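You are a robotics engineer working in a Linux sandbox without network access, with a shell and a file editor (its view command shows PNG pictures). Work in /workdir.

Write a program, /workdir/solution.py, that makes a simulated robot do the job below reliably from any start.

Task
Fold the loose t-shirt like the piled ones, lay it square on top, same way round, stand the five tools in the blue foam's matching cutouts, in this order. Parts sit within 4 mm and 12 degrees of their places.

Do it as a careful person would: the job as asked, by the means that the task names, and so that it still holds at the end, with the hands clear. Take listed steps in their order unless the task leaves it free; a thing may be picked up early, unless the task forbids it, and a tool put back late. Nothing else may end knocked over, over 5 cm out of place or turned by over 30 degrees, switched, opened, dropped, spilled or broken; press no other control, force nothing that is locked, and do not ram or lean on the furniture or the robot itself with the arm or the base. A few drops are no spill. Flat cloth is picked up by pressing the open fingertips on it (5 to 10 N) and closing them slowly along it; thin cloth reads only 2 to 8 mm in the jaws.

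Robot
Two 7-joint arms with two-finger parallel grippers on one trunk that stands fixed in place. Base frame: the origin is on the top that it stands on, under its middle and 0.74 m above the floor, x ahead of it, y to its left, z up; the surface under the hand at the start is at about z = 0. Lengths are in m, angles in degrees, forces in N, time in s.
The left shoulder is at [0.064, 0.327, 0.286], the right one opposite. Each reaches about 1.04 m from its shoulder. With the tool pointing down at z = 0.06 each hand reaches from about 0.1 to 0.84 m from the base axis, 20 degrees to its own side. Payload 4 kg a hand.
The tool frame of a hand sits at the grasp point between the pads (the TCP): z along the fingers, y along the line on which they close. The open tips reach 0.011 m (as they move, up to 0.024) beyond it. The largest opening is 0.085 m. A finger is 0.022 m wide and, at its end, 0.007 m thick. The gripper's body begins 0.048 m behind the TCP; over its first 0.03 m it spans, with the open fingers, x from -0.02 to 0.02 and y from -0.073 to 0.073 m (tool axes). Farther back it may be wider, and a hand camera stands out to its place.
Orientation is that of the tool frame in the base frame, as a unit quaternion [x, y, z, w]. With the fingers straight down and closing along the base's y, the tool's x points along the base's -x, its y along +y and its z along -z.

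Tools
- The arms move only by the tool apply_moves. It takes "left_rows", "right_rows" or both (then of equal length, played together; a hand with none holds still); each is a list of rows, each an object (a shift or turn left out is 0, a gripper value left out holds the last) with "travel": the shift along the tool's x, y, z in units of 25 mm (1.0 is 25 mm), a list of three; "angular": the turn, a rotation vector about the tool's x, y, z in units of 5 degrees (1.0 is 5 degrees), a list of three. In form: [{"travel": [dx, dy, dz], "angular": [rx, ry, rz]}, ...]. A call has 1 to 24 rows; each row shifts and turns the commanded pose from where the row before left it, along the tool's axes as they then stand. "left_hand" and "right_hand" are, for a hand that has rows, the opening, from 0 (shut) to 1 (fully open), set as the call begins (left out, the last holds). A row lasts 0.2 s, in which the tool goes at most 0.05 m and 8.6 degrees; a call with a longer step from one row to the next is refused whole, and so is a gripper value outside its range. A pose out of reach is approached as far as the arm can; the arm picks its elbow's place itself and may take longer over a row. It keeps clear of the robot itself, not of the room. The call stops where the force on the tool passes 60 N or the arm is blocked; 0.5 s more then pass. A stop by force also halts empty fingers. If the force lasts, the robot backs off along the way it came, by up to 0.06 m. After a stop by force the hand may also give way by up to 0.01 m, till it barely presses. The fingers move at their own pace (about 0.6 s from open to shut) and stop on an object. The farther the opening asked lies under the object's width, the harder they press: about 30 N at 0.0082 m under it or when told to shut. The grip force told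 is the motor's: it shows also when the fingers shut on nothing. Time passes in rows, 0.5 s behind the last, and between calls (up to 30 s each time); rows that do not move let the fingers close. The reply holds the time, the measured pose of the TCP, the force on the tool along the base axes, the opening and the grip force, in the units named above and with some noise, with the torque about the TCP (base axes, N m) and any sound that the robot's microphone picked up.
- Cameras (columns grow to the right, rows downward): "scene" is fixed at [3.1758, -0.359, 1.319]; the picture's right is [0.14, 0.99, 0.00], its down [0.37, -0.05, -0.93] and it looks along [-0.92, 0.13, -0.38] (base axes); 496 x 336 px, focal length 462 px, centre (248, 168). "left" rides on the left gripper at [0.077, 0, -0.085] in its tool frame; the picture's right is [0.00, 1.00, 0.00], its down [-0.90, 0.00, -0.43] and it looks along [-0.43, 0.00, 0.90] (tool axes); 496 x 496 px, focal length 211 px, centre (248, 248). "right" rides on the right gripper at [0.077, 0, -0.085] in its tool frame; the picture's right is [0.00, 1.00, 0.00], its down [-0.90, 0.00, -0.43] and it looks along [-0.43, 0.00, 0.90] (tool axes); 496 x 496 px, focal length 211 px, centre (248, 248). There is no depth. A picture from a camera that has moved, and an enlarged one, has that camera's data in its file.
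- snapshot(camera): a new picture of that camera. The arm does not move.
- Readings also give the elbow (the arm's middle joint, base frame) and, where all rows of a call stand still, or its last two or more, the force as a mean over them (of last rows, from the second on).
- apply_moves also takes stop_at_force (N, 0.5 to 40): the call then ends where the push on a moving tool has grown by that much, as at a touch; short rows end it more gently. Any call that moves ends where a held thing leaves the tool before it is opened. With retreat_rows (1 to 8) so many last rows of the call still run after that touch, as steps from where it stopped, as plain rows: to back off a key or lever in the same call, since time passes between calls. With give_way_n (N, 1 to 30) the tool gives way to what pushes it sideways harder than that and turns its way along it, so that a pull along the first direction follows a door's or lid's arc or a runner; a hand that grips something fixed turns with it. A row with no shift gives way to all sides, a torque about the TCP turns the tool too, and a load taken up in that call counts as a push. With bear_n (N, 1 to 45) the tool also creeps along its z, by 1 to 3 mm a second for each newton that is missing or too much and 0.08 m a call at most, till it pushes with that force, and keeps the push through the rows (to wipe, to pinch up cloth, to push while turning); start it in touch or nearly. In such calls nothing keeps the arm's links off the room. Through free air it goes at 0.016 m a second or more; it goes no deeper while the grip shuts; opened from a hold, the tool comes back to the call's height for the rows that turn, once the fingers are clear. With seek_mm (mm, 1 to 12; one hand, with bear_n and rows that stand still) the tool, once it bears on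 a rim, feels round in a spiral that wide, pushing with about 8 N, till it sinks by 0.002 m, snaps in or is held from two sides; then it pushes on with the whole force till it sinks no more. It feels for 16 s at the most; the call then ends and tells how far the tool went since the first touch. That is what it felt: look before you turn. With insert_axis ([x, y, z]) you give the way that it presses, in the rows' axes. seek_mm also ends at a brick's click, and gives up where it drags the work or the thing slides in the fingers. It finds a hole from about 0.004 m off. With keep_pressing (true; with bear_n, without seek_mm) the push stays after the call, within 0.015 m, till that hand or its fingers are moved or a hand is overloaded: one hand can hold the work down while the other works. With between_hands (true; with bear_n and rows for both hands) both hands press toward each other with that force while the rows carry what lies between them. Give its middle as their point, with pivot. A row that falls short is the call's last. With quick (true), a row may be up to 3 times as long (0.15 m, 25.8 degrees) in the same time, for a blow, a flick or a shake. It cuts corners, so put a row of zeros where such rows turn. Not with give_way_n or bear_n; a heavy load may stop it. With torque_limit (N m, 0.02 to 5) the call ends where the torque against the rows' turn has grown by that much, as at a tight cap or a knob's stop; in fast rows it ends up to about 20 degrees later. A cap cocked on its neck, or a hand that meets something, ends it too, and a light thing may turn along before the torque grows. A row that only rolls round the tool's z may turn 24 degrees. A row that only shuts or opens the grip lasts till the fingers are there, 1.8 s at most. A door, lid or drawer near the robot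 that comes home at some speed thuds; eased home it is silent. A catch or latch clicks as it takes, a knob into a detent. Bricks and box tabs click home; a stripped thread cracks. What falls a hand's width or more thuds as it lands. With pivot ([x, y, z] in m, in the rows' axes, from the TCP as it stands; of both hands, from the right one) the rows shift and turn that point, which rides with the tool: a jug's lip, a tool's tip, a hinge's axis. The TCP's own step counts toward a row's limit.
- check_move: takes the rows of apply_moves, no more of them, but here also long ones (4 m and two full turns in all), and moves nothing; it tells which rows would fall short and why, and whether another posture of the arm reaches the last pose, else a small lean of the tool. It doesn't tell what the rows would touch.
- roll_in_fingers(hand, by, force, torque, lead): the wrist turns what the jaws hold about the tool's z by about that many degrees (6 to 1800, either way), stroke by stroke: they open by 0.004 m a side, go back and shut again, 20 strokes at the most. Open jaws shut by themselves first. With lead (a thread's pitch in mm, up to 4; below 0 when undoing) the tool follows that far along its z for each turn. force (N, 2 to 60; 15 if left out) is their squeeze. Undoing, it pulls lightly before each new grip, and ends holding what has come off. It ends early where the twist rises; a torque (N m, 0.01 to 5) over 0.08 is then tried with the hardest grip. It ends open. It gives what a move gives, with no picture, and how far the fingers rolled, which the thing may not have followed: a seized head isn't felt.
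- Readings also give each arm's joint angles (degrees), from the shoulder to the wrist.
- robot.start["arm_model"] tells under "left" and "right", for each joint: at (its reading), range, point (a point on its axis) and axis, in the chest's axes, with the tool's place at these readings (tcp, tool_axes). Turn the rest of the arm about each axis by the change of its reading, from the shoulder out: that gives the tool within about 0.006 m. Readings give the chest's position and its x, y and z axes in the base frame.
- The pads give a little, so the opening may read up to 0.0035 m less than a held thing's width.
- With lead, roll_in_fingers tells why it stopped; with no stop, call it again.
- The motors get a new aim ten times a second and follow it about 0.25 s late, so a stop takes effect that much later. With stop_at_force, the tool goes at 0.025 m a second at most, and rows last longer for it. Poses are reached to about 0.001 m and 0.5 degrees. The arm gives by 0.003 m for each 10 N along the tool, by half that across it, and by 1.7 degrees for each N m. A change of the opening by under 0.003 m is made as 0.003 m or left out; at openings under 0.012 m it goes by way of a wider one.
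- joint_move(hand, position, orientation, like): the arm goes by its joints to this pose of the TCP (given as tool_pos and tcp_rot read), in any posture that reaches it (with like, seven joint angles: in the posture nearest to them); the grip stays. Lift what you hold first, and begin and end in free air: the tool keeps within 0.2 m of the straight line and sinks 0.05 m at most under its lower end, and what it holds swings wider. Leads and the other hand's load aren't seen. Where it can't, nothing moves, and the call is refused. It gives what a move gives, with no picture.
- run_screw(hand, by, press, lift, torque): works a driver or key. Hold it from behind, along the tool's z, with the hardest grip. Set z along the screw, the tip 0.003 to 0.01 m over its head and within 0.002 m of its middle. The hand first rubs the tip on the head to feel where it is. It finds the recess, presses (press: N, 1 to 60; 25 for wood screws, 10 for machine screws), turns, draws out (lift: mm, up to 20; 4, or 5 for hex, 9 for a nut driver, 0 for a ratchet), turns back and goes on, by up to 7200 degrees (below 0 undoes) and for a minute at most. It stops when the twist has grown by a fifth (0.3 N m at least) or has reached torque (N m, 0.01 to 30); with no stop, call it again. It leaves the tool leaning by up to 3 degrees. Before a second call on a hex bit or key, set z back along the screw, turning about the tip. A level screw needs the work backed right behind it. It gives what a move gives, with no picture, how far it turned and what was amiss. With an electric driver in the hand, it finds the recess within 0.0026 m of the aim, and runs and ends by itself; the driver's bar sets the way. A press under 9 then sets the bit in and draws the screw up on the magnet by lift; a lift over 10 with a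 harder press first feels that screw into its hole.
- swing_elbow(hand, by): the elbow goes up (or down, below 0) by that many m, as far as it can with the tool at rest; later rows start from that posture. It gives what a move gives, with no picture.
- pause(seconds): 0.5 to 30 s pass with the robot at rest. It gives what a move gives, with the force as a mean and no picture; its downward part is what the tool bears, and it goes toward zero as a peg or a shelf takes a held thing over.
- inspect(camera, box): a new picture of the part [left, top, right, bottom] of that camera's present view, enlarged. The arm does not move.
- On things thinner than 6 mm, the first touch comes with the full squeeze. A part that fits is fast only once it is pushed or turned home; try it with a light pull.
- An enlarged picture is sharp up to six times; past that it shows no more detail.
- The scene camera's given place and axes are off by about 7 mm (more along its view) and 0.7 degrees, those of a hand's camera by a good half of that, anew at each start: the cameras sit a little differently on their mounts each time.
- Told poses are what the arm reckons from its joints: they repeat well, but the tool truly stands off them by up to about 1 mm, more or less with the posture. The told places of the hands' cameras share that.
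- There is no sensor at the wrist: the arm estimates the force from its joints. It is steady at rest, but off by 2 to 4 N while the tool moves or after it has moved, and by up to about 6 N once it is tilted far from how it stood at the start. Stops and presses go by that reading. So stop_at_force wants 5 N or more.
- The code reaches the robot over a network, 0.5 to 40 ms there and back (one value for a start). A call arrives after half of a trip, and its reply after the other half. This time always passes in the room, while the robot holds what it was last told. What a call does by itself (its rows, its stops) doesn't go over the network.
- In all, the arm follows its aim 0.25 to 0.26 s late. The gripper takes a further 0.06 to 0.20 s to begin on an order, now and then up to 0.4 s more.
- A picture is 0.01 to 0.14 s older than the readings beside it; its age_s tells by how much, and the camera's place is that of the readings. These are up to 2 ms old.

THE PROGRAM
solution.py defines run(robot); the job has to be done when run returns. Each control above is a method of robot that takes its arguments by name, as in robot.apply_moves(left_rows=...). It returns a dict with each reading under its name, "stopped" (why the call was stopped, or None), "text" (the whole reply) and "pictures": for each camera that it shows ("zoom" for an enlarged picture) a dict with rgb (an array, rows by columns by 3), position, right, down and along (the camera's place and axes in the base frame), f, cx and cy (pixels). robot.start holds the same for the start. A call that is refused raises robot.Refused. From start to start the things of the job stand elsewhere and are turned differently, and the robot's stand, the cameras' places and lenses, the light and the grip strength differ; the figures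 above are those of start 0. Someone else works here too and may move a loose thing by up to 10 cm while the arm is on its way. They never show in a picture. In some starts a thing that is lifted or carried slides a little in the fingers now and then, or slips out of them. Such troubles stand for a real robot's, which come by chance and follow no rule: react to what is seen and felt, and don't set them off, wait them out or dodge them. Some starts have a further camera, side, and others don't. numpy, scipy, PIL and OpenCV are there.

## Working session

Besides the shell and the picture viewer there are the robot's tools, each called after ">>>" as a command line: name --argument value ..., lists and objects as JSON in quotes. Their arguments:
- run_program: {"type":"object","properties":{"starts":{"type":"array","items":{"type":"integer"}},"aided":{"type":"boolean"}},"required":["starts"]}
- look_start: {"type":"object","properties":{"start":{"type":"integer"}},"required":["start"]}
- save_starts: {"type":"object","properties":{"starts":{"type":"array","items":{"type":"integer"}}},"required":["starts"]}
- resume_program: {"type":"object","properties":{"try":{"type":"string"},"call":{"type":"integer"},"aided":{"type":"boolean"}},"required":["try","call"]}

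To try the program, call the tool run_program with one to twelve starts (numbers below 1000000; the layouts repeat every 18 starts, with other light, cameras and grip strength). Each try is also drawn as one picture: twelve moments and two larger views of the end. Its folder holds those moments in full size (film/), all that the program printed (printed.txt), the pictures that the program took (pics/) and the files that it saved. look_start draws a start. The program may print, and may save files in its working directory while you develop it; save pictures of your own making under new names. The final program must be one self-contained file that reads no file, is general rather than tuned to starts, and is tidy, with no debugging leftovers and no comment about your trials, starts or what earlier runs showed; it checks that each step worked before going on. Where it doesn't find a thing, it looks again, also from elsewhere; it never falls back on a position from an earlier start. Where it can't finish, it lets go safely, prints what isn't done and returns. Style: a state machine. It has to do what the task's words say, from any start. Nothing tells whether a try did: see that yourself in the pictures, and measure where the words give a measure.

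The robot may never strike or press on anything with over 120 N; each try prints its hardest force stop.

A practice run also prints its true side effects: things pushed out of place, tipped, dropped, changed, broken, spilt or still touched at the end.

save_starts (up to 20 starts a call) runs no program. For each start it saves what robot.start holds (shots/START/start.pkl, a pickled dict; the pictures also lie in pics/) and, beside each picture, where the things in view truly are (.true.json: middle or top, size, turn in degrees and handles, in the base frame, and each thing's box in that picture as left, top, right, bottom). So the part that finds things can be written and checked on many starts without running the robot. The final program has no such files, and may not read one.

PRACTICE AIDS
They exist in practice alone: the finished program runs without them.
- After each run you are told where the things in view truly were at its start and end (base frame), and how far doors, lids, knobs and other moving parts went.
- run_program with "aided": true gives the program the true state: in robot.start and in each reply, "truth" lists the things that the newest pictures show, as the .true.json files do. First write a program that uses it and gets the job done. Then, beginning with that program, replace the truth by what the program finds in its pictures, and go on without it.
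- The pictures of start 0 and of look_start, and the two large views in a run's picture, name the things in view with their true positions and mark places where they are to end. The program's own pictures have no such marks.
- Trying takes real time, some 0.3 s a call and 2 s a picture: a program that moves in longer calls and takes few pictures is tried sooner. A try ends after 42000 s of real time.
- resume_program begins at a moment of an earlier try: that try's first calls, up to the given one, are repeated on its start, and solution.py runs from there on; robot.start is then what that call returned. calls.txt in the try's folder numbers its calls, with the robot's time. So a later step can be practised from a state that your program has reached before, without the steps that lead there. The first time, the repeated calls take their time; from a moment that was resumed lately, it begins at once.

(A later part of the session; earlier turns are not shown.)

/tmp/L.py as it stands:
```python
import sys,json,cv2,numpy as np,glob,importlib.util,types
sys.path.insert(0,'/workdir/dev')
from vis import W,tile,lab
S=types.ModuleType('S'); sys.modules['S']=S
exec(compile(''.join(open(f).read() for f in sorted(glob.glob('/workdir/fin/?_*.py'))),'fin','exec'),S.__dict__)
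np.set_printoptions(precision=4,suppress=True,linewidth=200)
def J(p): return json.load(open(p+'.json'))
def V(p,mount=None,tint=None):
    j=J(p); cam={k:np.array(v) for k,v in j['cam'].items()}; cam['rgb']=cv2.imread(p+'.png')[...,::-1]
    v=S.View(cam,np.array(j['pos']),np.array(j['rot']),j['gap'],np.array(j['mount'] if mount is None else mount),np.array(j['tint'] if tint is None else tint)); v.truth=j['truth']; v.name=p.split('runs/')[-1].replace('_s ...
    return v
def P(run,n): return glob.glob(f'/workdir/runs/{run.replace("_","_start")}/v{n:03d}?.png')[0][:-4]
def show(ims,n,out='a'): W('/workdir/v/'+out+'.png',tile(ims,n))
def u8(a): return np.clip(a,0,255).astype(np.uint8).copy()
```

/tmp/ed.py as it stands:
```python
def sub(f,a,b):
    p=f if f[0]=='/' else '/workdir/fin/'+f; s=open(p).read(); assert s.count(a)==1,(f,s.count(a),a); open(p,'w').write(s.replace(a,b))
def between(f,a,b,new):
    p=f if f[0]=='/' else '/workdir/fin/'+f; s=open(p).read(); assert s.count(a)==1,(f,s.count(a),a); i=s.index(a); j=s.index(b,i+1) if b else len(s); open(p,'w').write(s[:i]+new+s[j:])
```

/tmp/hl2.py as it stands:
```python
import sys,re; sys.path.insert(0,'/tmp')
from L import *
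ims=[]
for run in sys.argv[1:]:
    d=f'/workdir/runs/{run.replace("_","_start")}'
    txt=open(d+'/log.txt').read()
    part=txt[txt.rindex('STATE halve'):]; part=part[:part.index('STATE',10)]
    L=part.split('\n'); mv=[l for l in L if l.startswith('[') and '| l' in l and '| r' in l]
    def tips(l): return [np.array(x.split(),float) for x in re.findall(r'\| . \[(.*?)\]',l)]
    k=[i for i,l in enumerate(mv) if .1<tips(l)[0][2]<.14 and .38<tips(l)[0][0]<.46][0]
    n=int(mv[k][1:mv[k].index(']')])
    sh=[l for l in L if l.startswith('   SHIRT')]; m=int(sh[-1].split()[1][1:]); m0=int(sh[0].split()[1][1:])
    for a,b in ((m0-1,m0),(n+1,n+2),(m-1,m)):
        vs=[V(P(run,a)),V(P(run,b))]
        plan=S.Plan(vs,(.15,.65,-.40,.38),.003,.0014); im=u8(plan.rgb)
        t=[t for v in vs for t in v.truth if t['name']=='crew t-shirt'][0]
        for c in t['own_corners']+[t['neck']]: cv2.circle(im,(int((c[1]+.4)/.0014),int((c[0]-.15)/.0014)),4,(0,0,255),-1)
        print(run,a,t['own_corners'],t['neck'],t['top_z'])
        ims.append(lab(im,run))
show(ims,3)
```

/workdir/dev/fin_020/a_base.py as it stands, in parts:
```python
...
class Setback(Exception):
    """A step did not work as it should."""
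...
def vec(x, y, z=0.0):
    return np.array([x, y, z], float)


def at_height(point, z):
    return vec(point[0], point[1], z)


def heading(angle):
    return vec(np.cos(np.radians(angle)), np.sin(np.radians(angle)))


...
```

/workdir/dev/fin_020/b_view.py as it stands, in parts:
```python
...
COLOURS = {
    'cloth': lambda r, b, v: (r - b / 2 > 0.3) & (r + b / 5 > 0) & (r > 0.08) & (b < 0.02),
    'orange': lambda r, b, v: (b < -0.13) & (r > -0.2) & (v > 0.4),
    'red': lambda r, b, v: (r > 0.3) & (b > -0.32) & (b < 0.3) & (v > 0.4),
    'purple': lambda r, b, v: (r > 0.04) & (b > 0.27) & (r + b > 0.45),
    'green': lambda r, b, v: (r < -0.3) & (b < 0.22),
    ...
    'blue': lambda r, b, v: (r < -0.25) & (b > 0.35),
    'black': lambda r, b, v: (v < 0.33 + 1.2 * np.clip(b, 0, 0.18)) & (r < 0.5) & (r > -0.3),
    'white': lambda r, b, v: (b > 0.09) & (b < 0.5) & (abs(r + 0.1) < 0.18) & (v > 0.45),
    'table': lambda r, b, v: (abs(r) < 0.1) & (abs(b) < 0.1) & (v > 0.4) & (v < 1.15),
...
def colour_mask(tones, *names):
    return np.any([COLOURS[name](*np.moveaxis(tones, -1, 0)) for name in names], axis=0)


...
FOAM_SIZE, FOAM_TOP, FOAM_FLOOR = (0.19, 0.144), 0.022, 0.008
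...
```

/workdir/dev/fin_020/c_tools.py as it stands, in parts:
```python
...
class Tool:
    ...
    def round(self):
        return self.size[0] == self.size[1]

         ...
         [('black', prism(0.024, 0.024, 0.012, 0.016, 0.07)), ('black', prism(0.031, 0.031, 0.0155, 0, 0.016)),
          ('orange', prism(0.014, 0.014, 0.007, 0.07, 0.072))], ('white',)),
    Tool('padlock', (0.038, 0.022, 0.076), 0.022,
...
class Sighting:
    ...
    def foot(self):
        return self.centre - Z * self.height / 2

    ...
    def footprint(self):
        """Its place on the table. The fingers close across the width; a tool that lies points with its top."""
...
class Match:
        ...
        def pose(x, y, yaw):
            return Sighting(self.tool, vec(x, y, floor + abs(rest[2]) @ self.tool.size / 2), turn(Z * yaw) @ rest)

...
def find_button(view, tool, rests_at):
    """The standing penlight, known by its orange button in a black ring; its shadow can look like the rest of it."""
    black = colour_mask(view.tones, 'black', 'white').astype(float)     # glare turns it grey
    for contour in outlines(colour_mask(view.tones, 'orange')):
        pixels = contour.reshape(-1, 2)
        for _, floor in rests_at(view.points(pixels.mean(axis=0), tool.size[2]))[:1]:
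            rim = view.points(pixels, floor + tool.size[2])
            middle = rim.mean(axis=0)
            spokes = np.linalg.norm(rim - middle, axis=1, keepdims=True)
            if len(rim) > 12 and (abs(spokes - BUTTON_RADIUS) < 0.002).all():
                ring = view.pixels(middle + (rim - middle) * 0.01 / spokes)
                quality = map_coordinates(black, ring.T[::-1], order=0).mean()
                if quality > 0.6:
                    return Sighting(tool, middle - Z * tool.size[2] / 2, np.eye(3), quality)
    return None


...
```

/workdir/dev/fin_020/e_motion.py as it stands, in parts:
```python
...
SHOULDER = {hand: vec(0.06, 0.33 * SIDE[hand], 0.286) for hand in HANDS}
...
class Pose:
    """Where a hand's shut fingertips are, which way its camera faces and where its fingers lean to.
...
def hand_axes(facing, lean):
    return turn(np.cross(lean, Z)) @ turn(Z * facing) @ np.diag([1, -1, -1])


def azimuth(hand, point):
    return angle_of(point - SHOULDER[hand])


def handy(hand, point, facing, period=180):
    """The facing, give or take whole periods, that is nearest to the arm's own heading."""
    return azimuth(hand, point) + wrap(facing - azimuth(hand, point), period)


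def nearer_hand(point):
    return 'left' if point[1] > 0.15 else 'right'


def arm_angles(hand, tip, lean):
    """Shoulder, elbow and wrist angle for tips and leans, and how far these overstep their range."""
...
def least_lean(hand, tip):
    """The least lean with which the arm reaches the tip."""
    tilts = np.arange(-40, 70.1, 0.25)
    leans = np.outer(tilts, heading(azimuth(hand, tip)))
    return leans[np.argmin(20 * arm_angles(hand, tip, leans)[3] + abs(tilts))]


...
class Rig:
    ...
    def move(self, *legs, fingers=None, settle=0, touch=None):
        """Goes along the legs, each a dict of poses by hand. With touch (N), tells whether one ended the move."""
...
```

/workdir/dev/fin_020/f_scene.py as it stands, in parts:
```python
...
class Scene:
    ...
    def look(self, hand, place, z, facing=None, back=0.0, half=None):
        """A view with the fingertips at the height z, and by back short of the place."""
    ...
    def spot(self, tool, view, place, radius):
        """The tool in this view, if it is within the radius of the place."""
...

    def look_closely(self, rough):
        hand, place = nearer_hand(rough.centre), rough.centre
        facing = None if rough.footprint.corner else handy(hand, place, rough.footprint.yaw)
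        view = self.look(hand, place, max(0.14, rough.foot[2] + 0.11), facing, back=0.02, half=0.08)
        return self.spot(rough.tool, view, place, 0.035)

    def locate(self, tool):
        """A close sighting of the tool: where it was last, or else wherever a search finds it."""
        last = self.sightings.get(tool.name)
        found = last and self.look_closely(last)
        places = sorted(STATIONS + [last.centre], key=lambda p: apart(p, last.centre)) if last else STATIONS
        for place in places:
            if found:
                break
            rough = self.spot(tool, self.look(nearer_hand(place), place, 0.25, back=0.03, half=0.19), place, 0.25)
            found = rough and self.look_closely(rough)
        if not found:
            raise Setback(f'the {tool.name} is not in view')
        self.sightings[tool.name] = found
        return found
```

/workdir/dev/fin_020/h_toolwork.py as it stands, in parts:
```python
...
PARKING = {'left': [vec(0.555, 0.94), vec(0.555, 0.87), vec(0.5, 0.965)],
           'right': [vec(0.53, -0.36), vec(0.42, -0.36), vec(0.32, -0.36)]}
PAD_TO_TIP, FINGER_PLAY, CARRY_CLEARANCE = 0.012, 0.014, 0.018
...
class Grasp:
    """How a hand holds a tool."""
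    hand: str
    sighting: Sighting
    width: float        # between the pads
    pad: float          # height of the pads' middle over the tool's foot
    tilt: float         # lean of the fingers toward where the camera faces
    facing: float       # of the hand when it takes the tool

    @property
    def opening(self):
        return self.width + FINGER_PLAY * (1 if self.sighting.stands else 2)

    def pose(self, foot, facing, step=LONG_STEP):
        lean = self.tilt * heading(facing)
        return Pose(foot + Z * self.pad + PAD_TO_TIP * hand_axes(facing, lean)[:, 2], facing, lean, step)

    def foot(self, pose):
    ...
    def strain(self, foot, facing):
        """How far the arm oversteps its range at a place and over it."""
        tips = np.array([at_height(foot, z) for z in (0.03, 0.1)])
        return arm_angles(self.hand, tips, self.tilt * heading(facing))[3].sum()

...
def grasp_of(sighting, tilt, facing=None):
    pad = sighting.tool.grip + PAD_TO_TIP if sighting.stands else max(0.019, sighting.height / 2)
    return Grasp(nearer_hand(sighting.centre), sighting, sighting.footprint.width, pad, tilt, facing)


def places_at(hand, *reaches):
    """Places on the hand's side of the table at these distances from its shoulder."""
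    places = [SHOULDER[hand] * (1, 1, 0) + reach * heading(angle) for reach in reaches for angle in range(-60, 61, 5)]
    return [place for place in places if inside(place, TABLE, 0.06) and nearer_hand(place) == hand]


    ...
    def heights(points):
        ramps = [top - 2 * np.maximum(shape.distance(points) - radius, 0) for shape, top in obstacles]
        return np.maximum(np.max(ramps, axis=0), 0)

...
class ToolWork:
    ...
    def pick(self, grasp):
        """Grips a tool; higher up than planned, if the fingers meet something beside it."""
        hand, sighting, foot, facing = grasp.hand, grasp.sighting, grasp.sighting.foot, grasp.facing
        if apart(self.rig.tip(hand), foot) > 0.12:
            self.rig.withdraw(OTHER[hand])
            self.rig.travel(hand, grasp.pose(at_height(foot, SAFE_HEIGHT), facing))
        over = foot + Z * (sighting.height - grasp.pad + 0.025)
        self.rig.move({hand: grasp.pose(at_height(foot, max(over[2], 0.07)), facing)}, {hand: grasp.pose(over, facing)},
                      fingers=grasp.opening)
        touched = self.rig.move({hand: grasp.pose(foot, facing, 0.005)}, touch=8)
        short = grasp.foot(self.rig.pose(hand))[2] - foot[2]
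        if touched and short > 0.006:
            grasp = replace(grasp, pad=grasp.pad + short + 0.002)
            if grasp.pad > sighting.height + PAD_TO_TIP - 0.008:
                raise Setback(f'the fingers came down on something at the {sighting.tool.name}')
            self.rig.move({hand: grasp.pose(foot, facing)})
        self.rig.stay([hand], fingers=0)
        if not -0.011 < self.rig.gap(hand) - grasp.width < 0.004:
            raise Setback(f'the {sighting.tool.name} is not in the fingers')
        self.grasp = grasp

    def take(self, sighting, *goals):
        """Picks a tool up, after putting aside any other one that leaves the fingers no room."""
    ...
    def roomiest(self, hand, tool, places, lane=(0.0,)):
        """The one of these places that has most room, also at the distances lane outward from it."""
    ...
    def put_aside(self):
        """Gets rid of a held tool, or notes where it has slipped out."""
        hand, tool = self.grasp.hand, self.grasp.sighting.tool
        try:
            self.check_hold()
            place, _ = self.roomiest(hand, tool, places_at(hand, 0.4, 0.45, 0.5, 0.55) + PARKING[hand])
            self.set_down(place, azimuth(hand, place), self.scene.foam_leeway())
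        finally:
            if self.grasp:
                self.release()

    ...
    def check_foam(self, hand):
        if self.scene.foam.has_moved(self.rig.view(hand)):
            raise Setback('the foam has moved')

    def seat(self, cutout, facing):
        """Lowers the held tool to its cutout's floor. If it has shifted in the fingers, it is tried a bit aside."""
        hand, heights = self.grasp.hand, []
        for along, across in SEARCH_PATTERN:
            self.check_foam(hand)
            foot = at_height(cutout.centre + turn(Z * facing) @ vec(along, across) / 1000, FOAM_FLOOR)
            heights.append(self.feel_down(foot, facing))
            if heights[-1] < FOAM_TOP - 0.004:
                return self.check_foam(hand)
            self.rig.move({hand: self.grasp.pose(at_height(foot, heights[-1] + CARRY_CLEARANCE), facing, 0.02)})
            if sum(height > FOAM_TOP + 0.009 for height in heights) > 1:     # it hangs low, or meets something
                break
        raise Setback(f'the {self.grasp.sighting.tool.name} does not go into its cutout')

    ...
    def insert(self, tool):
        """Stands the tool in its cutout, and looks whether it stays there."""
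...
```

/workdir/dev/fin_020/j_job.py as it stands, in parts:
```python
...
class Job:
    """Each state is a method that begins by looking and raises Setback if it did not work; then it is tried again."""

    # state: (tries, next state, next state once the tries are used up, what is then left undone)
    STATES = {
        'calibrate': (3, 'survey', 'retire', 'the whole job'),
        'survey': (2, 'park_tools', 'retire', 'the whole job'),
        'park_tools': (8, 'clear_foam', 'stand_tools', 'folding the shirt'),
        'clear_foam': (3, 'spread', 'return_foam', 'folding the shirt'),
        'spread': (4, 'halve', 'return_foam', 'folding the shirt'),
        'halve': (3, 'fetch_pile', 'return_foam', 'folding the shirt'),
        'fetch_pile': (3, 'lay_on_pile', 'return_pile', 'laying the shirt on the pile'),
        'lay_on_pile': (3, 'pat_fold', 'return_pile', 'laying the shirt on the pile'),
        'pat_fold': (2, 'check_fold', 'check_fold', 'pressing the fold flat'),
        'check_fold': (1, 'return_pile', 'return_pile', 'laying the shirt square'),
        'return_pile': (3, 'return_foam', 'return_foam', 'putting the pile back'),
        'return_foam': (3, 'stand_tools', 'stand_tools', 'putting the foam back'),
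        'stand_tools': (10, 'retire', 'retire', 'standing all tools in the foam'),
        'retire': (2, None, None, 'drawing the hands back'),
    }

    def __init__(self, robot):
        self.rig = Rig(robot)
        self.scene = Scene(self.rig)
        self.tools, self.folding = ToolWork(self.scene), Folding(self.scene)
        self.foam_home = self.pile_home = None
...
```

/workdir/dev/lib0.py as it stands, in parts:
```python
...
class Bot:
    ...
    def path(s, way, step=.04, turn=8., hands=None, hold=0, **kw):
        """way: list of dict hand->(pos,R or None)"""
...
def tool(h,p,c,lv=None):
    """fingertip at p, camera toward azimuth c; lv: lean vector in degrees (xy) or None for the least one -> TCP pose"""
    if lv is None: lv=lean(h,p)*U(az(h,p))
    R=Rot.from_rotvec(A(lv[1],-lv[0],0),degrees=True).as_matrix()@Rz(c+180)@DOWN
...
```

```bash
cd /workdir; cat > /tmp/e23.py <<'EOF'
import sys; sys.path.insert(0,'/tmp')
from ed import *
# penlight
sub('b_view.py',"""    'black': lambda r, b, v: (v < 0.33 + 1.2 * np.clip(b, 0, 0.18)) & (r < 0.5) & (r > -0.3),
""","""    'dark': lambda r, b, v: (v < 0.33 + 1.2 * np.clip(b, 0, 0.18)) & (r < 0.5) & (r > -0.3),
    'black': lambda r, b, v: COLOURS['dark'](r, b, v) & ((b > 0.04) | (v < 0.2)),
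""")
sub('c_tools.py',"0.07, 0.072))], ('white',)),","0.07, 0.072))], ('dark', 'white')),")
sub('c_tools.py',"colour_mask(view.tones, 'black', 'white')","colour_mask(view.tones, 'dark', 'white')")
between('f_scene.py',"    def look_closely(self, rough):","    def locate(",'''    def look_closely(self, rough):
        """The tool where it was roughly seen; from a second side, if the first doesn't show it."""
        hand, place = nearer_hand(rough.centre), rough.centre
        first = azimuth(hand, place) if rough.footprint.corner else rough.footprint.yaw
        for facing in (first, first + 70):
            view = self.look(hand, place, max(0.14, rough.foot[2] + 0.11), handy(hand, place, facing), 0.02, 0.08)
            found = self.spot(rough.tool, view, place, 0.035)
            if found:
                return found
        return None

''')
sub('j_job.py',"'park_tools': (8,","'park_tools': (12,")
sub('j_job.py',"'stand_tools': (10,","'stand_tools': (16,")
# seating
sub('h_toolwork.py',"""    facing: float       # of the hand when it takes the tool
""","""    facing: float       # of the hand when it takes the tool
    ahead: float = 0.0  # of the pads' middle, from the tool's, toward where the camera faces
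""")
sub('h_toolwork.py',"""        return Pose(foot + Z * self.pad + PAD_TO_TIP * hand_axes(facing, lean)[:, 2], facing, lean, step)
""","""        pads = foot + self.pad * Z + self.ahead * heading(facing)
        return Pose(pads + PAD_TO_TIP * hand_axes(facing, lean)[:, 2], facing, lean, step)
""")
sub('h_toolwork.py',"""            raise Setback(f'the {sighting.tool.name} is not in the fingers')
        self.grasp = grasp
""","""            raise Setback(f'the {sighting.tool.name} is not in the fingers')
        off = grasp.foot(self.rig.pose(hand)) - foot
        self.grasp = replace(grasp, pad=grasp.pad + off[2], ahead=off @ heading(facing))
""")
sub('h_toolwork.py',"""            if heights[-1] < FOAM_TOP - 0.004:
                return self.check_foam(hand)
            self.rig.move({hand: self.grasp.pose(at_height(foot, heights[-1] + CARRY_CLEARANCE), facing, 0.02)})
            if sum(height > FOAM_TOP + 0.009 for height in heights) > 1:     # it hangs low, or meets something
                break
""","""            if heights[-1] < FOAM_FLOOR + 0.003:
                return self.check_foam(hand)
            clear = max(heights[-1], FOAM_TOP) + CARRY_CLEARANCE
            self.rig.move({hand: self.grasp.pose(at_height(foot, clear), facing, 0.02)})
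            tipped_in = heights[-1] < FOAM_TOP - 0.004
            hangs_low = sum(height > FOAM_TOP + 0.009 for height in heights) > 1
            if tipped_in or hangs_low:
                break
""")
EOF
python3 /tmp/e23.py; grep -n "hand fell short" -B12 runs/020_start1013/log.txt | cut -c1-260 | head -60; python3 /tmp/hl.py 020 019 018
```

```text
102-   spot penlight v129 (array([0.4835, 0.7449, 0.036 ]), 'q', np.float64(1.0), 'stands') ('err', array([-1.5,  0.9, -0. ]), np.float64(-33.0), 'tilt', 0)
103-[130] apply t=173.8 real=388  | l [0.4831 0.7442 0.0855] f84 g45.2 F[-0.2, -0.2, 1.4] gf0.1 q[-38  48  13  70 -11  63 -33] 
104-[131] apply t=176.4 real=392 {'stop_at_force': 8} | l [0.483  0.7451 0.0386] f84 g45.2 F[-0.3, 0.6, 0.1] gf0.0 q[-39  52  12  72 -12  57 -32] 
105-[132] apply t=177.5 real=395  | l [0.483  0.7451 0.0388] f84 g23.6 F[0.4, 0.9, 0.2] gf22.3 q[-39  52  12  72 -12  57 -32] 
106-[133] apply t=181.8 real=404  | l [0.5543 0.8685 0.0569] f48 g23.6 F[-0.2, 0.9, -0.4] gf22.0 q[-47  81  18   2 -18  97   0] 
107-[134] apply t=182.5 real=406  | l [0.5544 0.8685 0.0573] f48 g23.6 F[-0.3, 0.8, -0.4] gf21.7 q[-47  81  18   2 -18  97   0] 
108-   TEXT ['left hand out of reach, approached as far as the arm can: row 1 (row 1: joint 4 at its end (1 is at the shoulder); short by 0.004 m and 1.0 degrees)']
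109-[135] apply t=185.3 real=411 {'stop_at_force': 7} | l [0.5541 0.869  0.0388] f47 g23.6 F[0.3, 0.7, 1.1] gf21.5 q[-47  82  35   1 -35  96   1] stopped in row 7 (left hand): the force on the tool changed by as much as was asked; the commanded pose now lies o
110-   touch -0.0002
111-[136] apply t=186.6 real=413  | l [0.5541 0.8689 0.0387] f47 g38.8 F[0.9, 0.3, 0.8] gf0.1 q[-47  82  35   1 -35  96   1] 
112-[137] apply t=188.6 real=416  | l [0.5535 0.8685 0.0569] f47 g38.4 F[1.2, 1.1, 0.2] gf0.1 q[-47  81  43   2 -42  98   1] 
113-   TEXT ['left hand out of reach, approached as far as the arm can: row 1 (row 1: joint 4 at its end (1 is at the shoulder); short by 0.01 m and 1.0 degrees)']
114:SETBACK park_tools a hand fell short of its way
019_0     hem seen [0.276 0.271 0.29 ] true [0.353, 0.335] end 0.261 0.279 collar 0.204 end-collar 0.066 len 0.343 fold 0.547 gaps ['3.2', 'f29.6', '4.8', 'f3.4']
019_1     hem seen [0.274 0.277 0.291] true [0.352, 0.327] end 0.258 0.279 collar 0.207 end-collar 0.061 len 0.343 fold 0.550 gaps ['4.4', 'f5.3', '3.9', 'f5.9']
019_13    hem seen [0.296 0.283 0.286] true [0.314, 0.351] end 0.283 0.27 collar 0.21 end-collar 0.066 len 0.366 fold 0.576 gaps ['2.6', 'f42.0', '3.2', 'f42.2']
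019_14    hem seen [0.308 0.298 0.305] true [0.331, 0.331] end 0.294 0.291 collar 0.228 end-collar 0.064 len 0.361 fold 0.589 gaps ['3.6', 'f39.8', '4.4', 'f6.6']
019_15    hem seen [0.294 0.273 0.277] true [0.35, 0.343] end 0.283 0.261 collar 0.205 end-collar 0.067 len 0.343 fold 0.548 gaps ['2.4', 'f17.2', '4.3', 'f3.0']
019_187   hem seen [0.297 0.277 0.287] true [0.319, 0.341] end 0.285 0.271 collar 0.212 end-collar 0.066 len 0.366 fold 0.578 gaps ['4.0', 'f21.9', '3.6', 'f21.4']
019_3     hem seen [0.312 0.301 0.302] true [0.331, 0.324] end 0.3 0.287 collar 0.225 end-collar 0.069 len 0.369 fold 0.594 gaps ['2.9', 'f34.7', '3.5', 'f34.4']
019_4     hem seen [0.306 0.29  0.287] true [0.304, 0.332] end 0.295 0.273 collar 0.224 end-collar 0.059 len 0.350 fold 0.574 gaps ['2.3', 'f35.7', '3.6', 'f36.0']
019_43    hem seen [0.295 0.29  0.292] true [0.316, 0.319] end 0.281 0.278 collar 0.212 end-collar 0.067 len 0.370 fold 0.583 gaps ['3.6', 'f43.8', '4.0', 'f11.3']
019_7     hem seen [0.281 0.277 0.289] true [0.327, 0.321] end 0.265 0.276 collar 0.208 end-collar 0.063 len 0.353 fold 0.561 gaps ['4.3', 'f5.3', '4.3', 'f5.3']
019_8     hem seen [0.291 0.282 0.299] true [0.344, 0.344] end 0.276 0.286 collar 0.215 end-collar 0.066 len 0.361 fold 0.576 gaps ['3.7', 'f32.4', '4.4', 'f5.8']
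019_9     hem seen [0.298 0.286 0.292] true [0.337, 0.308] end 0.286 0.277 collar 0.218 end-collar 0.064 len 0.360 fold 0.578 gaps ['2.5', 'f35.9', '3.5', 'f36.1']
020_1     hem seen [0.284 0.282 0.288] true [0.352, 0.299] end 0.269 0.276 collar 0.213 end-collar 0.060 len 0.346 fold 0.559 gaps ['2.3', 'f19.9', '4.4', 'f3.6']
020_1010  hem seen [0.296 0.294 0.312] true [0.339, 0.333] end 0.28 0.301 collar 0.227 end-collar 0.064 len 0.363 fold 0.590 gaps ['3.5', 'f33.2', '4.5', 'f7.3']
020_1013  hem seen [0.286 0.279 0.285] true [0.338, 0.296] end 0.273 0.271 collar 0.21 end-collar 0.062 len 0.352 fold 0.562 gaps ['2.3', 'f21.3', '4.9', 'f2.1']
020_1014  hem seen [0.296 0.284 0.298] true [0.328, 0.325] end 0.282 0.285 collar 0.222 end-collar 0.062 len 0.353 fold 0.575 gaps ['2.9', 'f15.3', '4.4', 'f4.2']
020_1018  hem seen [0.264 0.25  0.278] true [0.329, 0.349] end 0.248 0.267 collar 0.194 end-collar 0.064 len 0.336 fold 0.530 gaps ['4.8', 'f4.0', '3.2', 'f37.7']
020_1019  hem seen [0.293 0.29  0.3  ] true [0.344, 0.308] end 0.278 0.288 collar 0.22 end-collar 0.063 len 0.369 fold 0.589 gaps ['2.8', 'f41.7', '3.2', 'f41.7']
020_1020  hem seen [0.3   0.295 0.301] true [0.344, 0.333] end 0.286 0.288 collar 0.222 end-collar 0.066 len 0.364 fold 0.586 gaps ['3.9', 'f24.1', '3.6', 'f24.0']
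020_1024  hem seen [0.28  0.285 0.299] true [0.337, 0.337] end 0.265 0.287 collar 0.214 end-collar 0.062 len 0.341 fold 0.555 gaps ['3.7', 'f22.9', '4.8', 'f3.0']
020_1025  hem seen [0.29  0.279 0.288] true [0.312, 0.334] end 0.277 0.274 collar 0.212 end-collar 0.064 len 0.359 fold 0.571 gaps ['3.5', 'f33.7', '4.1', 'f8.3']
020_13    hem seen [0.296 0.291 0.29 ] true [0.299, 0.327] end 0.284 0.276 collar 0.214 end-collar 0.066 len 0.365 fold 0.579 gaps ['3.5', 'f41.9', '3.2', 'f41.5']
020_4     hem seen [0.288 0.283 0.297] true [0.34, 0.337] end 0.274 0.284 collar 0.212 end-collar 0.067 len 0.357 fold 0.569 gaps ['3.2', 'f36.3', '4.0', 'f12.5']
020_9     hem seen [0.294 0.288 0.303] true [0.331, 0.354] end 0.279 0.291 collar 0.218 end-collar 0.067 len 0.356 fold 0.574 gaps ['3.5', 'f35.9', '4.5', 'f7.0']
```

```bash
cd /workdir; python3 /tmp/hl2.py 020_1 020_1018 020_1024 020_4 020_1010
```

```text
020_1 218 [[0.575, -0.199, 0.03], [0.564, 0.221, 0.027], [0.445, 0.256, 0.003], [0.425, -0.215, 0.001]] [0.281, 0.039, 0.002] 0.064
020_1 237 [[0.352, -0.225, 0.002], [0.299, 0.188, 0.008], [0.491, 0.192, 0.004], [0.491, -0.232, 0.005]] [0.365, -0.019, 0.096] 0.142
020_1 248 [[0.321, -0.221, 0.001], [0.276, 0.179, 0.002], [0.423, 0.189, 0.012], [0.419, -0.232, 0.005]] [0.245, -0.019, 0.005] 0.051
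020_1018 181 [[0.575, -0.205, 0.029], [0.557, 0.226, 0.033], [0.438, 0.258, 0.001], [0.432, -0.217, 0.001]] [0.278, 0.035, 0.002] 0.069
020_1018 200 [[0.329, -0.191, 0.002], [0.349, 0.192, 0.009], [0.483, 0.161, 0.009], [0.468, -0.226, 0.009]] [0.373, -0.02, 0.106] 0.141
020_1018 211 [[0.304, -0.178, 0.002], [0.312, 0.189, 0.002], [0.399, 0.154, 0.011], [0.4, -0.227, 0.01]] [0.215, -0.024, 0.003] 0.039
020_1024 183 [[0.58, -0.209, 0.029], [0.56, 0.216, 0.029], [0.443, 0.248, 0.001], [0.433, -0.216, 0.001]] [0.282, 0.03, 0.002] 0.061
020_1024 202 [[0.337, -0.213, 0.01], [0.337, 0.181, 0.002], [0.494, 0.165, 0.027], [0.507, -0.222, 0.015]] [0.378, -0.018, 0.1] 0.14
020_1024 213 [[0.307, -0.208, 0.002], [0.306, 0.183, 0.001], [0.405, 0.159, 0.016], [0.436, -0.227, 0.005]] [0.237, -0.018, 0.002] 0.038
020_4 184 [[0.573, -0.209, 0.028], [0.562, 0.234, 0.021], [0.439, 0.245, 0.001], [0.452, -0.224, 0.001]] [0.29, 0.018, 0.002] 0.069
020_4 201 [[0.34, -0.191, 0.008], [0.337, 0.195, 0.006], [0.484, 0.194, 0.001], [0.483, -0.212, 0.019]] [0.375, -0.015, 0.091] 0.143
020_4 212 [[0.329, -0.192, 0.002], [0.309, 0.194, 0.002], [0.418, 0.185, 0.001], [0.416, -0.202, 0.017]] [0.232, -0.016, 0.002] 0.04
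020_1010 192 [[0.569, -0.21, 0.028], [0.56, 0.229, 0.036], [0.441, 0.265, 0.001], [0.436, -0.222, 0.001]] [0.277, 0.037, 0.002] 0.066
020_1010 211 [[0.339, -0.226, 0.002], [0.333, 0.201, 0.008], [0.486, 0.178, 0.016], [0.485, -0.239, 0.006]] [0.377, -0.013, 0.103] 0.142
020_1010 222 [[0.314, -0.219, 0.003], [0.313, 0.197, 0.01], [0.425, 0.176, 0.016], [0.442, -0.237, 0.006]] [0.248, -0.017, 0.002] 0.036
```

View /workdir/v/a.png

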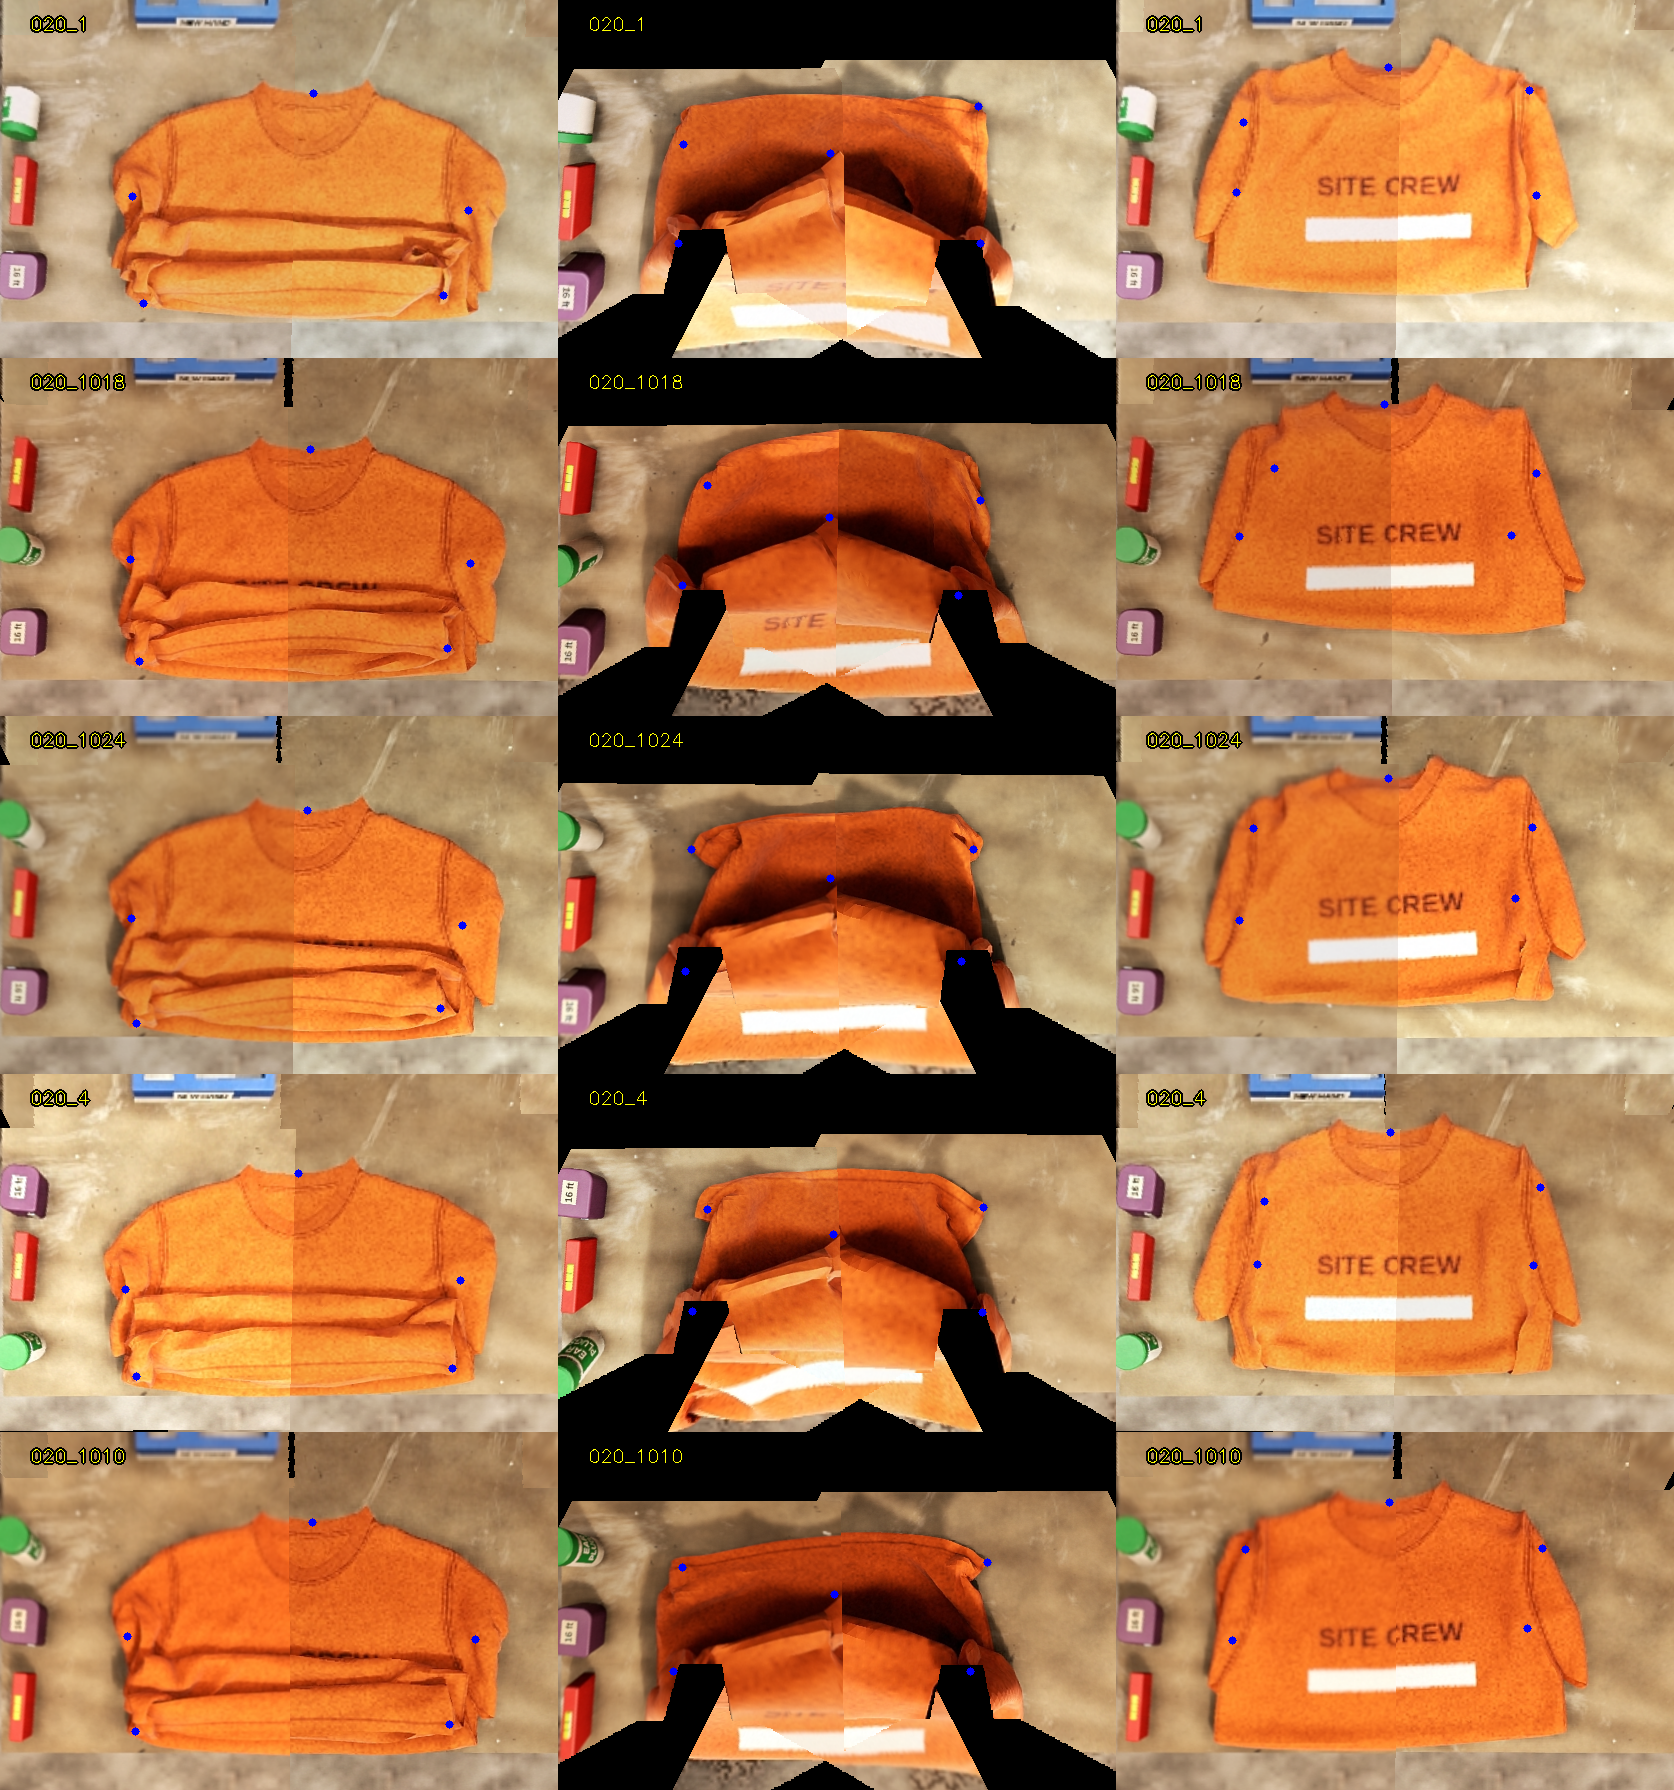

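```bash
cd /workdir; sed -n 92,102p runs/020_start1013/log.txt | cut -c1-200; cat > /tmp/e24.py <<'EOF'
import sys; sys.path.insert(0,'/tmp')
from ed import *
sub('h_toolwork.py',"""            place, _ = self.roomiest(hand, tool, places_at(hand, 0.4, 0.45, 0.5, 0.55) + PARKING[hand])
""","""            places = places_at(hand, 0.4, 0.45, 0.5, 0.55) + PARKING[hand]
            strains = np.array([self.grasp.strain(place, azimuth(hand, place)) for place in places])
            place, _ = self.roomiest(hand, tool, np.array(places)[strains < strains.min() + 8])
""")
EOF
python3 /tmp/e24.py
cat > /tmp/t8.py <<'EOF'
import sys; sys.path.insert(0,'/tmp')
from L import *
for x,z in ((.235,.635),(.235,.69),(.22,.68),(.21,.68),(.2,.68),(.21,.7),(.2,.66),(.25,.595)):
    for h,y in (('left',.17),('right',-.2)):
        t=S.vec(x,y,z); l=S.least_lean(h,t); print(x,z,h,l.round(1),np.round(S.arm_angles(h,t,l),1))
t=[t for t in S.TOOLS if t.name=='penlight'][0]
s=S.Sighting(t,S.vec(.48,.74,.036),np.eye(3))
for tilt in (-30,-15,0,5,10,20,30,60):
    g=S.grasp_of(s,tilt); print(tilt,[round(g.strain(p,S.azimuth('left',p))) for p in [S.SHOULDER['left']*(1,1,0)+r*S.heading(30) for r in (.4,.45,.5,.55)]+S.PARKING['left']])
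EOF
python3 /tmp/t8.py; awk '/STATE halve/,/STATE fetch/' runs/020_start1018/log.txt | cut -c1-330
```

```text
[117] apply t=160.7 real=361 {'stop_at_force': 7} | r [ 0.3177 -0.3602  0.0333] f-7 g42.6 F[1.0, 0.1, 1.5] gf21.6 q[ -6  26   1 135  -1  24   1] stopped in row 6 (right hand): the force on the tool ch
   touch 0.0053
[118] apply t=161.8 real=364  | r [ 0.3182 -0.3597  0.0331] f-7 g57.4 F[0.1, 0.1, 1.3] gf0.1 q[ -6  26   1 134  -1  24   1] 
[119] apply t=163.2 real=366  | r [ 0.3224 -0.3611  0.1505] f-7 g57.4 F[0.4, -0.7, 0.0] gf0.0 q[ -6   5   1 129   0  45   0] 
[120] apply t=164.4 real=368  | r [ 0.2988 -0.3581  0.1397] f-6 g85.1 F[0.1, -0.5, -0.5] gf0.0 q[ -6   4   1 134   0  42   1] 
   spot jar v122 (array([ 0.3196, -0.3593,  0.0285]), 'q', np.float64(0.9), 'stands') ('err', array([ 0.6,  0.7, -0.5]), np.float64(-69.2), 'tilt', 0)
[123] apply t=166.1 real=373  | r [ 0.3793 -0.4204  0.2801] f-0 g85.1 F[0.0, 0.4, -1.0] gf0.0 q[-11   4   6 103   0  73  16] 
[124] apply t=168.3 real=377  | l [0.4921 0.6997 0.1418] f-6 g85.1 F[-0.4, -0.5, 0.7] gf0.1 q[-46  42 -10  72   7  67  42] 
   spot padlock v126 (array([0.5109, 0.6952, 0.038 ]), 'q', np.float64(0.78), 'stands') ('err', array([-1.1,  1.2,  0. ]), np.float64(0.3), 'tilt', 0)
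[127] apply t=171.7 real=384  | l [0.4691 0.7309 0.1386] f44 g85.1 F[0.3, -0.4, -0.6] gf0.1 q[-43  42   3  71  -2  67   1] 
   spot penlight v129 (array([0.4835, 0.7449, 0.036 ]), 'q', np.float64(1.0), 'stands') ('err', array([-1.5,  0.9, -0. ]), np.float64(-33.0), 'tilt', 0)
0.235 0.635 left [ 24.4 -22.3   0. ] [-21.1  62.4 105.7   0. ]
0.235 0.635 right [27.3 20.3  0. ] [-23.9  63.9 106.    0. ]
0.235 0.69 left [ 30.3 -27.7   0. ] [-21.3  54.3 106.    0. ]
0.235 0.69 right [32.7 24.3  0. ] [-22.8  54.  108.    2. ]
0.22 0.68 left [ 28.5 -28.5   0. ] [-23.   56.8 105.9   0. ]
0.22 0.68 right [29.5 24.   0. ] [-22.7  54.  110.7   4.7]
0.21 0.68 left [ 27.9 -29.7   0. ] [-24.   57.5 105.8   0. ]
0.21 0.68 right [27.6 23.9  0. ] [-22.   52.1 113.4   7.4]
0.2 0.68 left [ 26.  -29.7   0. ] [-23.5  55.9 108.1   2.1]
0.2 0.68 right [25.5 23.6  0. ] [-21.   49.9 116.4  10.4]
0.21 0.7 left [ 28.  -29.9   0. ] [-21.4  50.8 109.6   3.6]
0.21 0.7 right [27.6 23.9  0. ] [-18.8  44.3 118.   12. ]
0.2 0.66 left [ 25.2 -28.8   0. ] [-25.   60.9 105.9   0. ]
0.2 0.66 right [25.5 23.6  0. ] [-23.9  57.  112.2   6.2]
0.25 0.595 left [ 19.9 -16.7   0. ] [-18.3  66.6 105.7   0. ]
0.25 0.595 right [22.3 15.2  0. ] [-21.1  68.3 105.8   0. ]
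-30 [0, 0, 0, 29, 287, 234, 274]
-15 [0, 0, 0, 0, 185, 133, 172]
0 [0, 0, 0, 0, 89, 37, 76]
5 [0, 0, 0, 0, 60, 8, 48]
10 [0, 0, 0, 0, 31, 0, 18]
20 [0, 0, 0, 0, 0, 0, 0]
30 [13, 0, 0, 0, 0, 0, 0]
60 [128, 46, 22, 5, 0, 0, 0]
STATE halve call 178
[179] apply t=249.8 real=1679  | r [ 0.3997 -0.1695  0.2993] f-0 g85.2 F[1.5, -1.6, -1.2] gf0.0 q[ 22   9  -4  93   1  77 -27] 
[180] apply t=252.1 real=1685  | l [0.4005 0.1706 0.3004] f-0 g85.2 F[-0.9, 0.5, -0.7] gf0.0 q[ 17  10  -9  93   2  78 -26] 
   SHIRT v182 {'centre': [0.482, 0.019, 0.011], 'corners': [[0.353, 0.278, 0.002], [0.355, -0.215, 0.003], [0.572, -0.226, 0.002], [0.575, 0.268, 0.003]], 'top_z': 0.069, 'own_corners': [[0.575, -0.205, 0.029], [0.557, 0.226, 0.033], [0.438, 0.258, 0.001], [0.432, -0.217, 0.001]], 'lies_open': 0.44, 'neck': [0.278, 0.035, 0.002]
   collar (array([0.2629, 0.0349, 0.    ]), np.float64(-1.1654455717077146))
[183] joint t=262.6 real=1714  | l [0.3353 0.2187 0.1595] f-181 g85.2 F[-0.2, 0.7, 0.9] gf0.0 q[ 20   8  -2 123   0  48 159] 
[184] apply t=263.4 real=1716  | l [0.334  0.2184 0.1604] f-181 g85.2 F[-0.7, 0.8, -0.8] gf0.1 q[ 20   8  -2 123   0  48 159] 
[185] joint t=272.6 real=1740  | r [ 0.3262 -0.1514  0.1603] f179 g85.2 F[0.2, 0.9, -1.0] gf0.1 q[ 31  11  -3 119   1  49 144] 
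[186] apply t=273.4 real=1742  | r [ 0.3263 -0.1514  0.1604] f179 g85.2 F[0.3, 0.9, -0.9] gf0.0 q[ 31  11  -3 119   1  49 144] 
[187] apply t=275.3 real=1779  | l [0.3331 0.2186 0.0062] f-181 g41.5 F[-0.8, 0.8, 0.4] gf0.0 q[ 22  32  -1 134   3  14 156] | r [ 0.3265 -0.1511  0.0057] f179 g41.5 F[-1.2, 0.6, 2.2] gf0.0 q[ 32  33  -2 130   3  17 142] 
   shirt moved? v188 False
   shirt moved? v189 False
[190] apply t=276.9 real=1869 {'bear_n': 7} | l [0.3336 0.2193 0.0005] f-181 g42.0 F[-1.3, 0.4, 6.3] gf0.8 q[ 22  32  -1 135   3  13 156] | r [ 0.3267 -0.1511  0.0014] f179 g42.0 F[-0.3, 0.7, 2.2] gf0.0 q[ 33  34  -2 130   3  16 142] 
[191] apply t=282.4 real=2191 {'bear_n': 7} | l [0.3346 0.218  0.0023] f-181 g4.3 F[0.0, -0.6, 7.1] gf9.6 q[ 21  32  -1 135   4  13 156] | r [ 0.3278 -0.1507  0.0024] f179 g4.3 F[0.0, 1.6, 6.8] gf10.9 q[ 31  34  -2 130   4  16 142] 
[192] apply t=284.3 real=2308  | l [0.3347 0.2179 0.0036] f-181 g12.4 F[-1.1, 0.5, -0.5] gf0.0 q[ 21  32  -1 135   4  13 156] | r [ 0.3277 -0.1503  0.0035] f179 g12.4 F[-0.2, -0.2, 1.2] gf0.1 q[ 31  33  -3 130   4  17 142] 
[193] apply t=289.8 real=2660  | l [0.3349 0.2176 0.0034] f-181 g4.8 F[-1.5, 0.1, 0.0] gf6.5 q[ 21  32  -1 135   4  13 156] | r [ 0.328  -0.1499  0.0035] f179 g4.3 F[-0.5, -0.1, 1.7] gf7.1 q[ 31  33  -3 130   4  17 142] 
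[194] apply t=291.1 real=2720  | l [0.3349 0.2176 0.0036] f-181 g12.7 F[-1.5, 0.5, -0.1] gf0.1 q[ 21  32  -1 135   4  13 156] | r [ 0.328  -0.15    0.0035] f179 g12.4 F[-0.5, -0.6, 1.2] gf0.1 q[ 31  33  -3 130   4  17 142] 
[195] apply t=296.6 real=3112  | l [0.335  0.2174 0.0034] f-181 g4.8 F[-1.7, 0.1, 1.3] gf10.4 q[ 21  32  -1 135   4  13 156] | r [ 0.3273 -0.1499  0.0034] f179 g4.8 F[0.1, 0.4, 1.7] gf5.5 q[ 31  33  -3 130   4  16 142] 
[196] apply t=297.6 real=3157  | l [0.3348 0.2183 0.0032] f-181 g12.7 F[-0.8, 0.3, 0.3] gf0.1 q[ 21  32  -1 135   4  13 156] | r [ 0.3276 -0.1507  0.0034] f179 g12.7 F[-0.8, 0.4, 2.1] gf0.0 q[ 31  33  -3 130   4  16 142] 
[197] apply t=303.1 real=3402  | l [0.335  0.2181 0.0031] f-181 g5.3 F[-0.9, -1.0, -0.6] gf5.1 q[ 21  32  -1 135   4  13 156] | r [ 0.3279 -0.1504  0.0033] f179 g4.8 F[-1.2, 0.8, 2.3] gf4.7 q[ 31  33  -3 130   4  16 142] 
[198] apply t=307.3 real=3544  | l [0.2392 0.1665 0.6376] f-180 g4.8 F[-1.2, 1.0, -0.2] gf3.7 q[ 24 -20  -4  62 -10 106 147] | r [ 0.2365 -0.1951  0.6273] f180 g4.3 F[-0.9, 0.1, -2.2] gf4.0 q[ 28 -23  -2  65  -4 106 148] 
[199] apply t=311.9 real=3736  | l [0.421  0.169  0.1302] f-180 g4.8 F[-0.8, -0.6, 0.3] gf4.0 q[ 17  23 -10 109   5  48 151] | r [ 0.4204 -0.1994  0.1205] f180 g3.2 F[0.4, -0.4, -0.2] gf37.7 q[ 19  22  -2 113   1  45 159] 
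[202] apply t=314.1 real=3838  | l [0.2485 0.1695 0.0122] f-180 g4.8 F[-0.2, 1.1, 0.6] gf4.1 q[ 36  30  -5 138   8  18 131] | r [ 0.2671 -0.1985  0.0126] f180 g3.2 F[1.2, -0.2, 0.4] gf37.7 q[ 31  30  -1 137   1  18 147] 
[203] apply t=315.2 real=3882  | l [0.2485 0.1695 0.0118] f-180 g39.6 F[-0.5, 1.2, 1.0] gf0.1 q[ 36  30  -5 138   8  18 131] | r [ 0.2671 -0.1986  0.0126] f180 g40.0 F[0.5, -1.3, -1.2] gf0.1 q[ 31  30  -1 137   1  19 147] 
[204] apply t=316.4 real=3917  | l [0.2481 0.1698 0.1316] f-180 g39.6 F[-1.5, 0.4, -0.3] gf0.1 q[ 29   6 -12 133   2  40 138] | r [ 0.2675 -0.1986  0.1326] f180 g40.4 F[-0.7, -0.3, 0.1] gf0.0 q[ 32   6   0 134   0  41 148] 
[205] apply t=317.1 real=3919  | r [ 0.2674 -0.1984  0.1501] f180 g40.4 F[-0.1, -0.9, -0.7] gf0.0 q[ 32   3  -1 132   0  45 148] 
[206] joint t=326.4 real=3941  | r [ 0.3999 -0.1847  0.2999] f0 g40.0 F[-0.2, -0.7, 0.7] gf0.0 q[ 26   8   3  94   0  77 -22] 
[207] apply t=327.6 real=3945  | r [ 0.4001 -0.1853  0.3002] f-0 g85.2 F[-0.1, -0.9, 0.6] gf0.2 q[ 26   8   3  94   0  77 -22] 
[208] apply t=328.3 real=3947  | l [0.2489 0.1688 0.1512] f-180 g39.6 F[-0.9, 1.9, -0.2] gf0.1 q[ 29   4 -12 131   1  45 138] 
[209] joint t=337.5 real=3968  | l [0.4012 0.1546 0.2996] f-0 g39.6 F[-0.4, 0.0, 0.5] gf0.0 q[ 30  10   4  92   0  78 -26] 
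[210] apply t=338.7 real=3971  | l [0.4    0.1556 0.2996] f-0 g84.8 F[-0.5, 1.1, 0.2] gf0.1 q[ 30  10   4  92  -1  78 -26] 
   SHIRT v212 {'centre': [0.374, -0.013, 0.01], 'corners': [[0.254, -0.219, 0.003], [0.499, -0.261, 0.021], [0.518, 0.227, 0.018], [0.228, 0.168, 0.02]], 'top_z': 0.039, 'own_corners': [[0.304, -0.178, 0.002], [0.312, 0.189, 0.002], [0.399, 0.154, 0.011], [0.4, -0.227, 0.01]], 'lies_open': 0.42, 'neck': [0.215, -0.024, 0.003]}
   collar (array([ 0.1935, -0.026 ,  0.    ]), np.float64(2.628617367311844))
   half (array([ 0.1935, -0.026 ,  0.    ]), np.float64(1.733243350092335), np.float64(0.33600000000000085)) hem 0.09
STATE fetch_pile call 212
```

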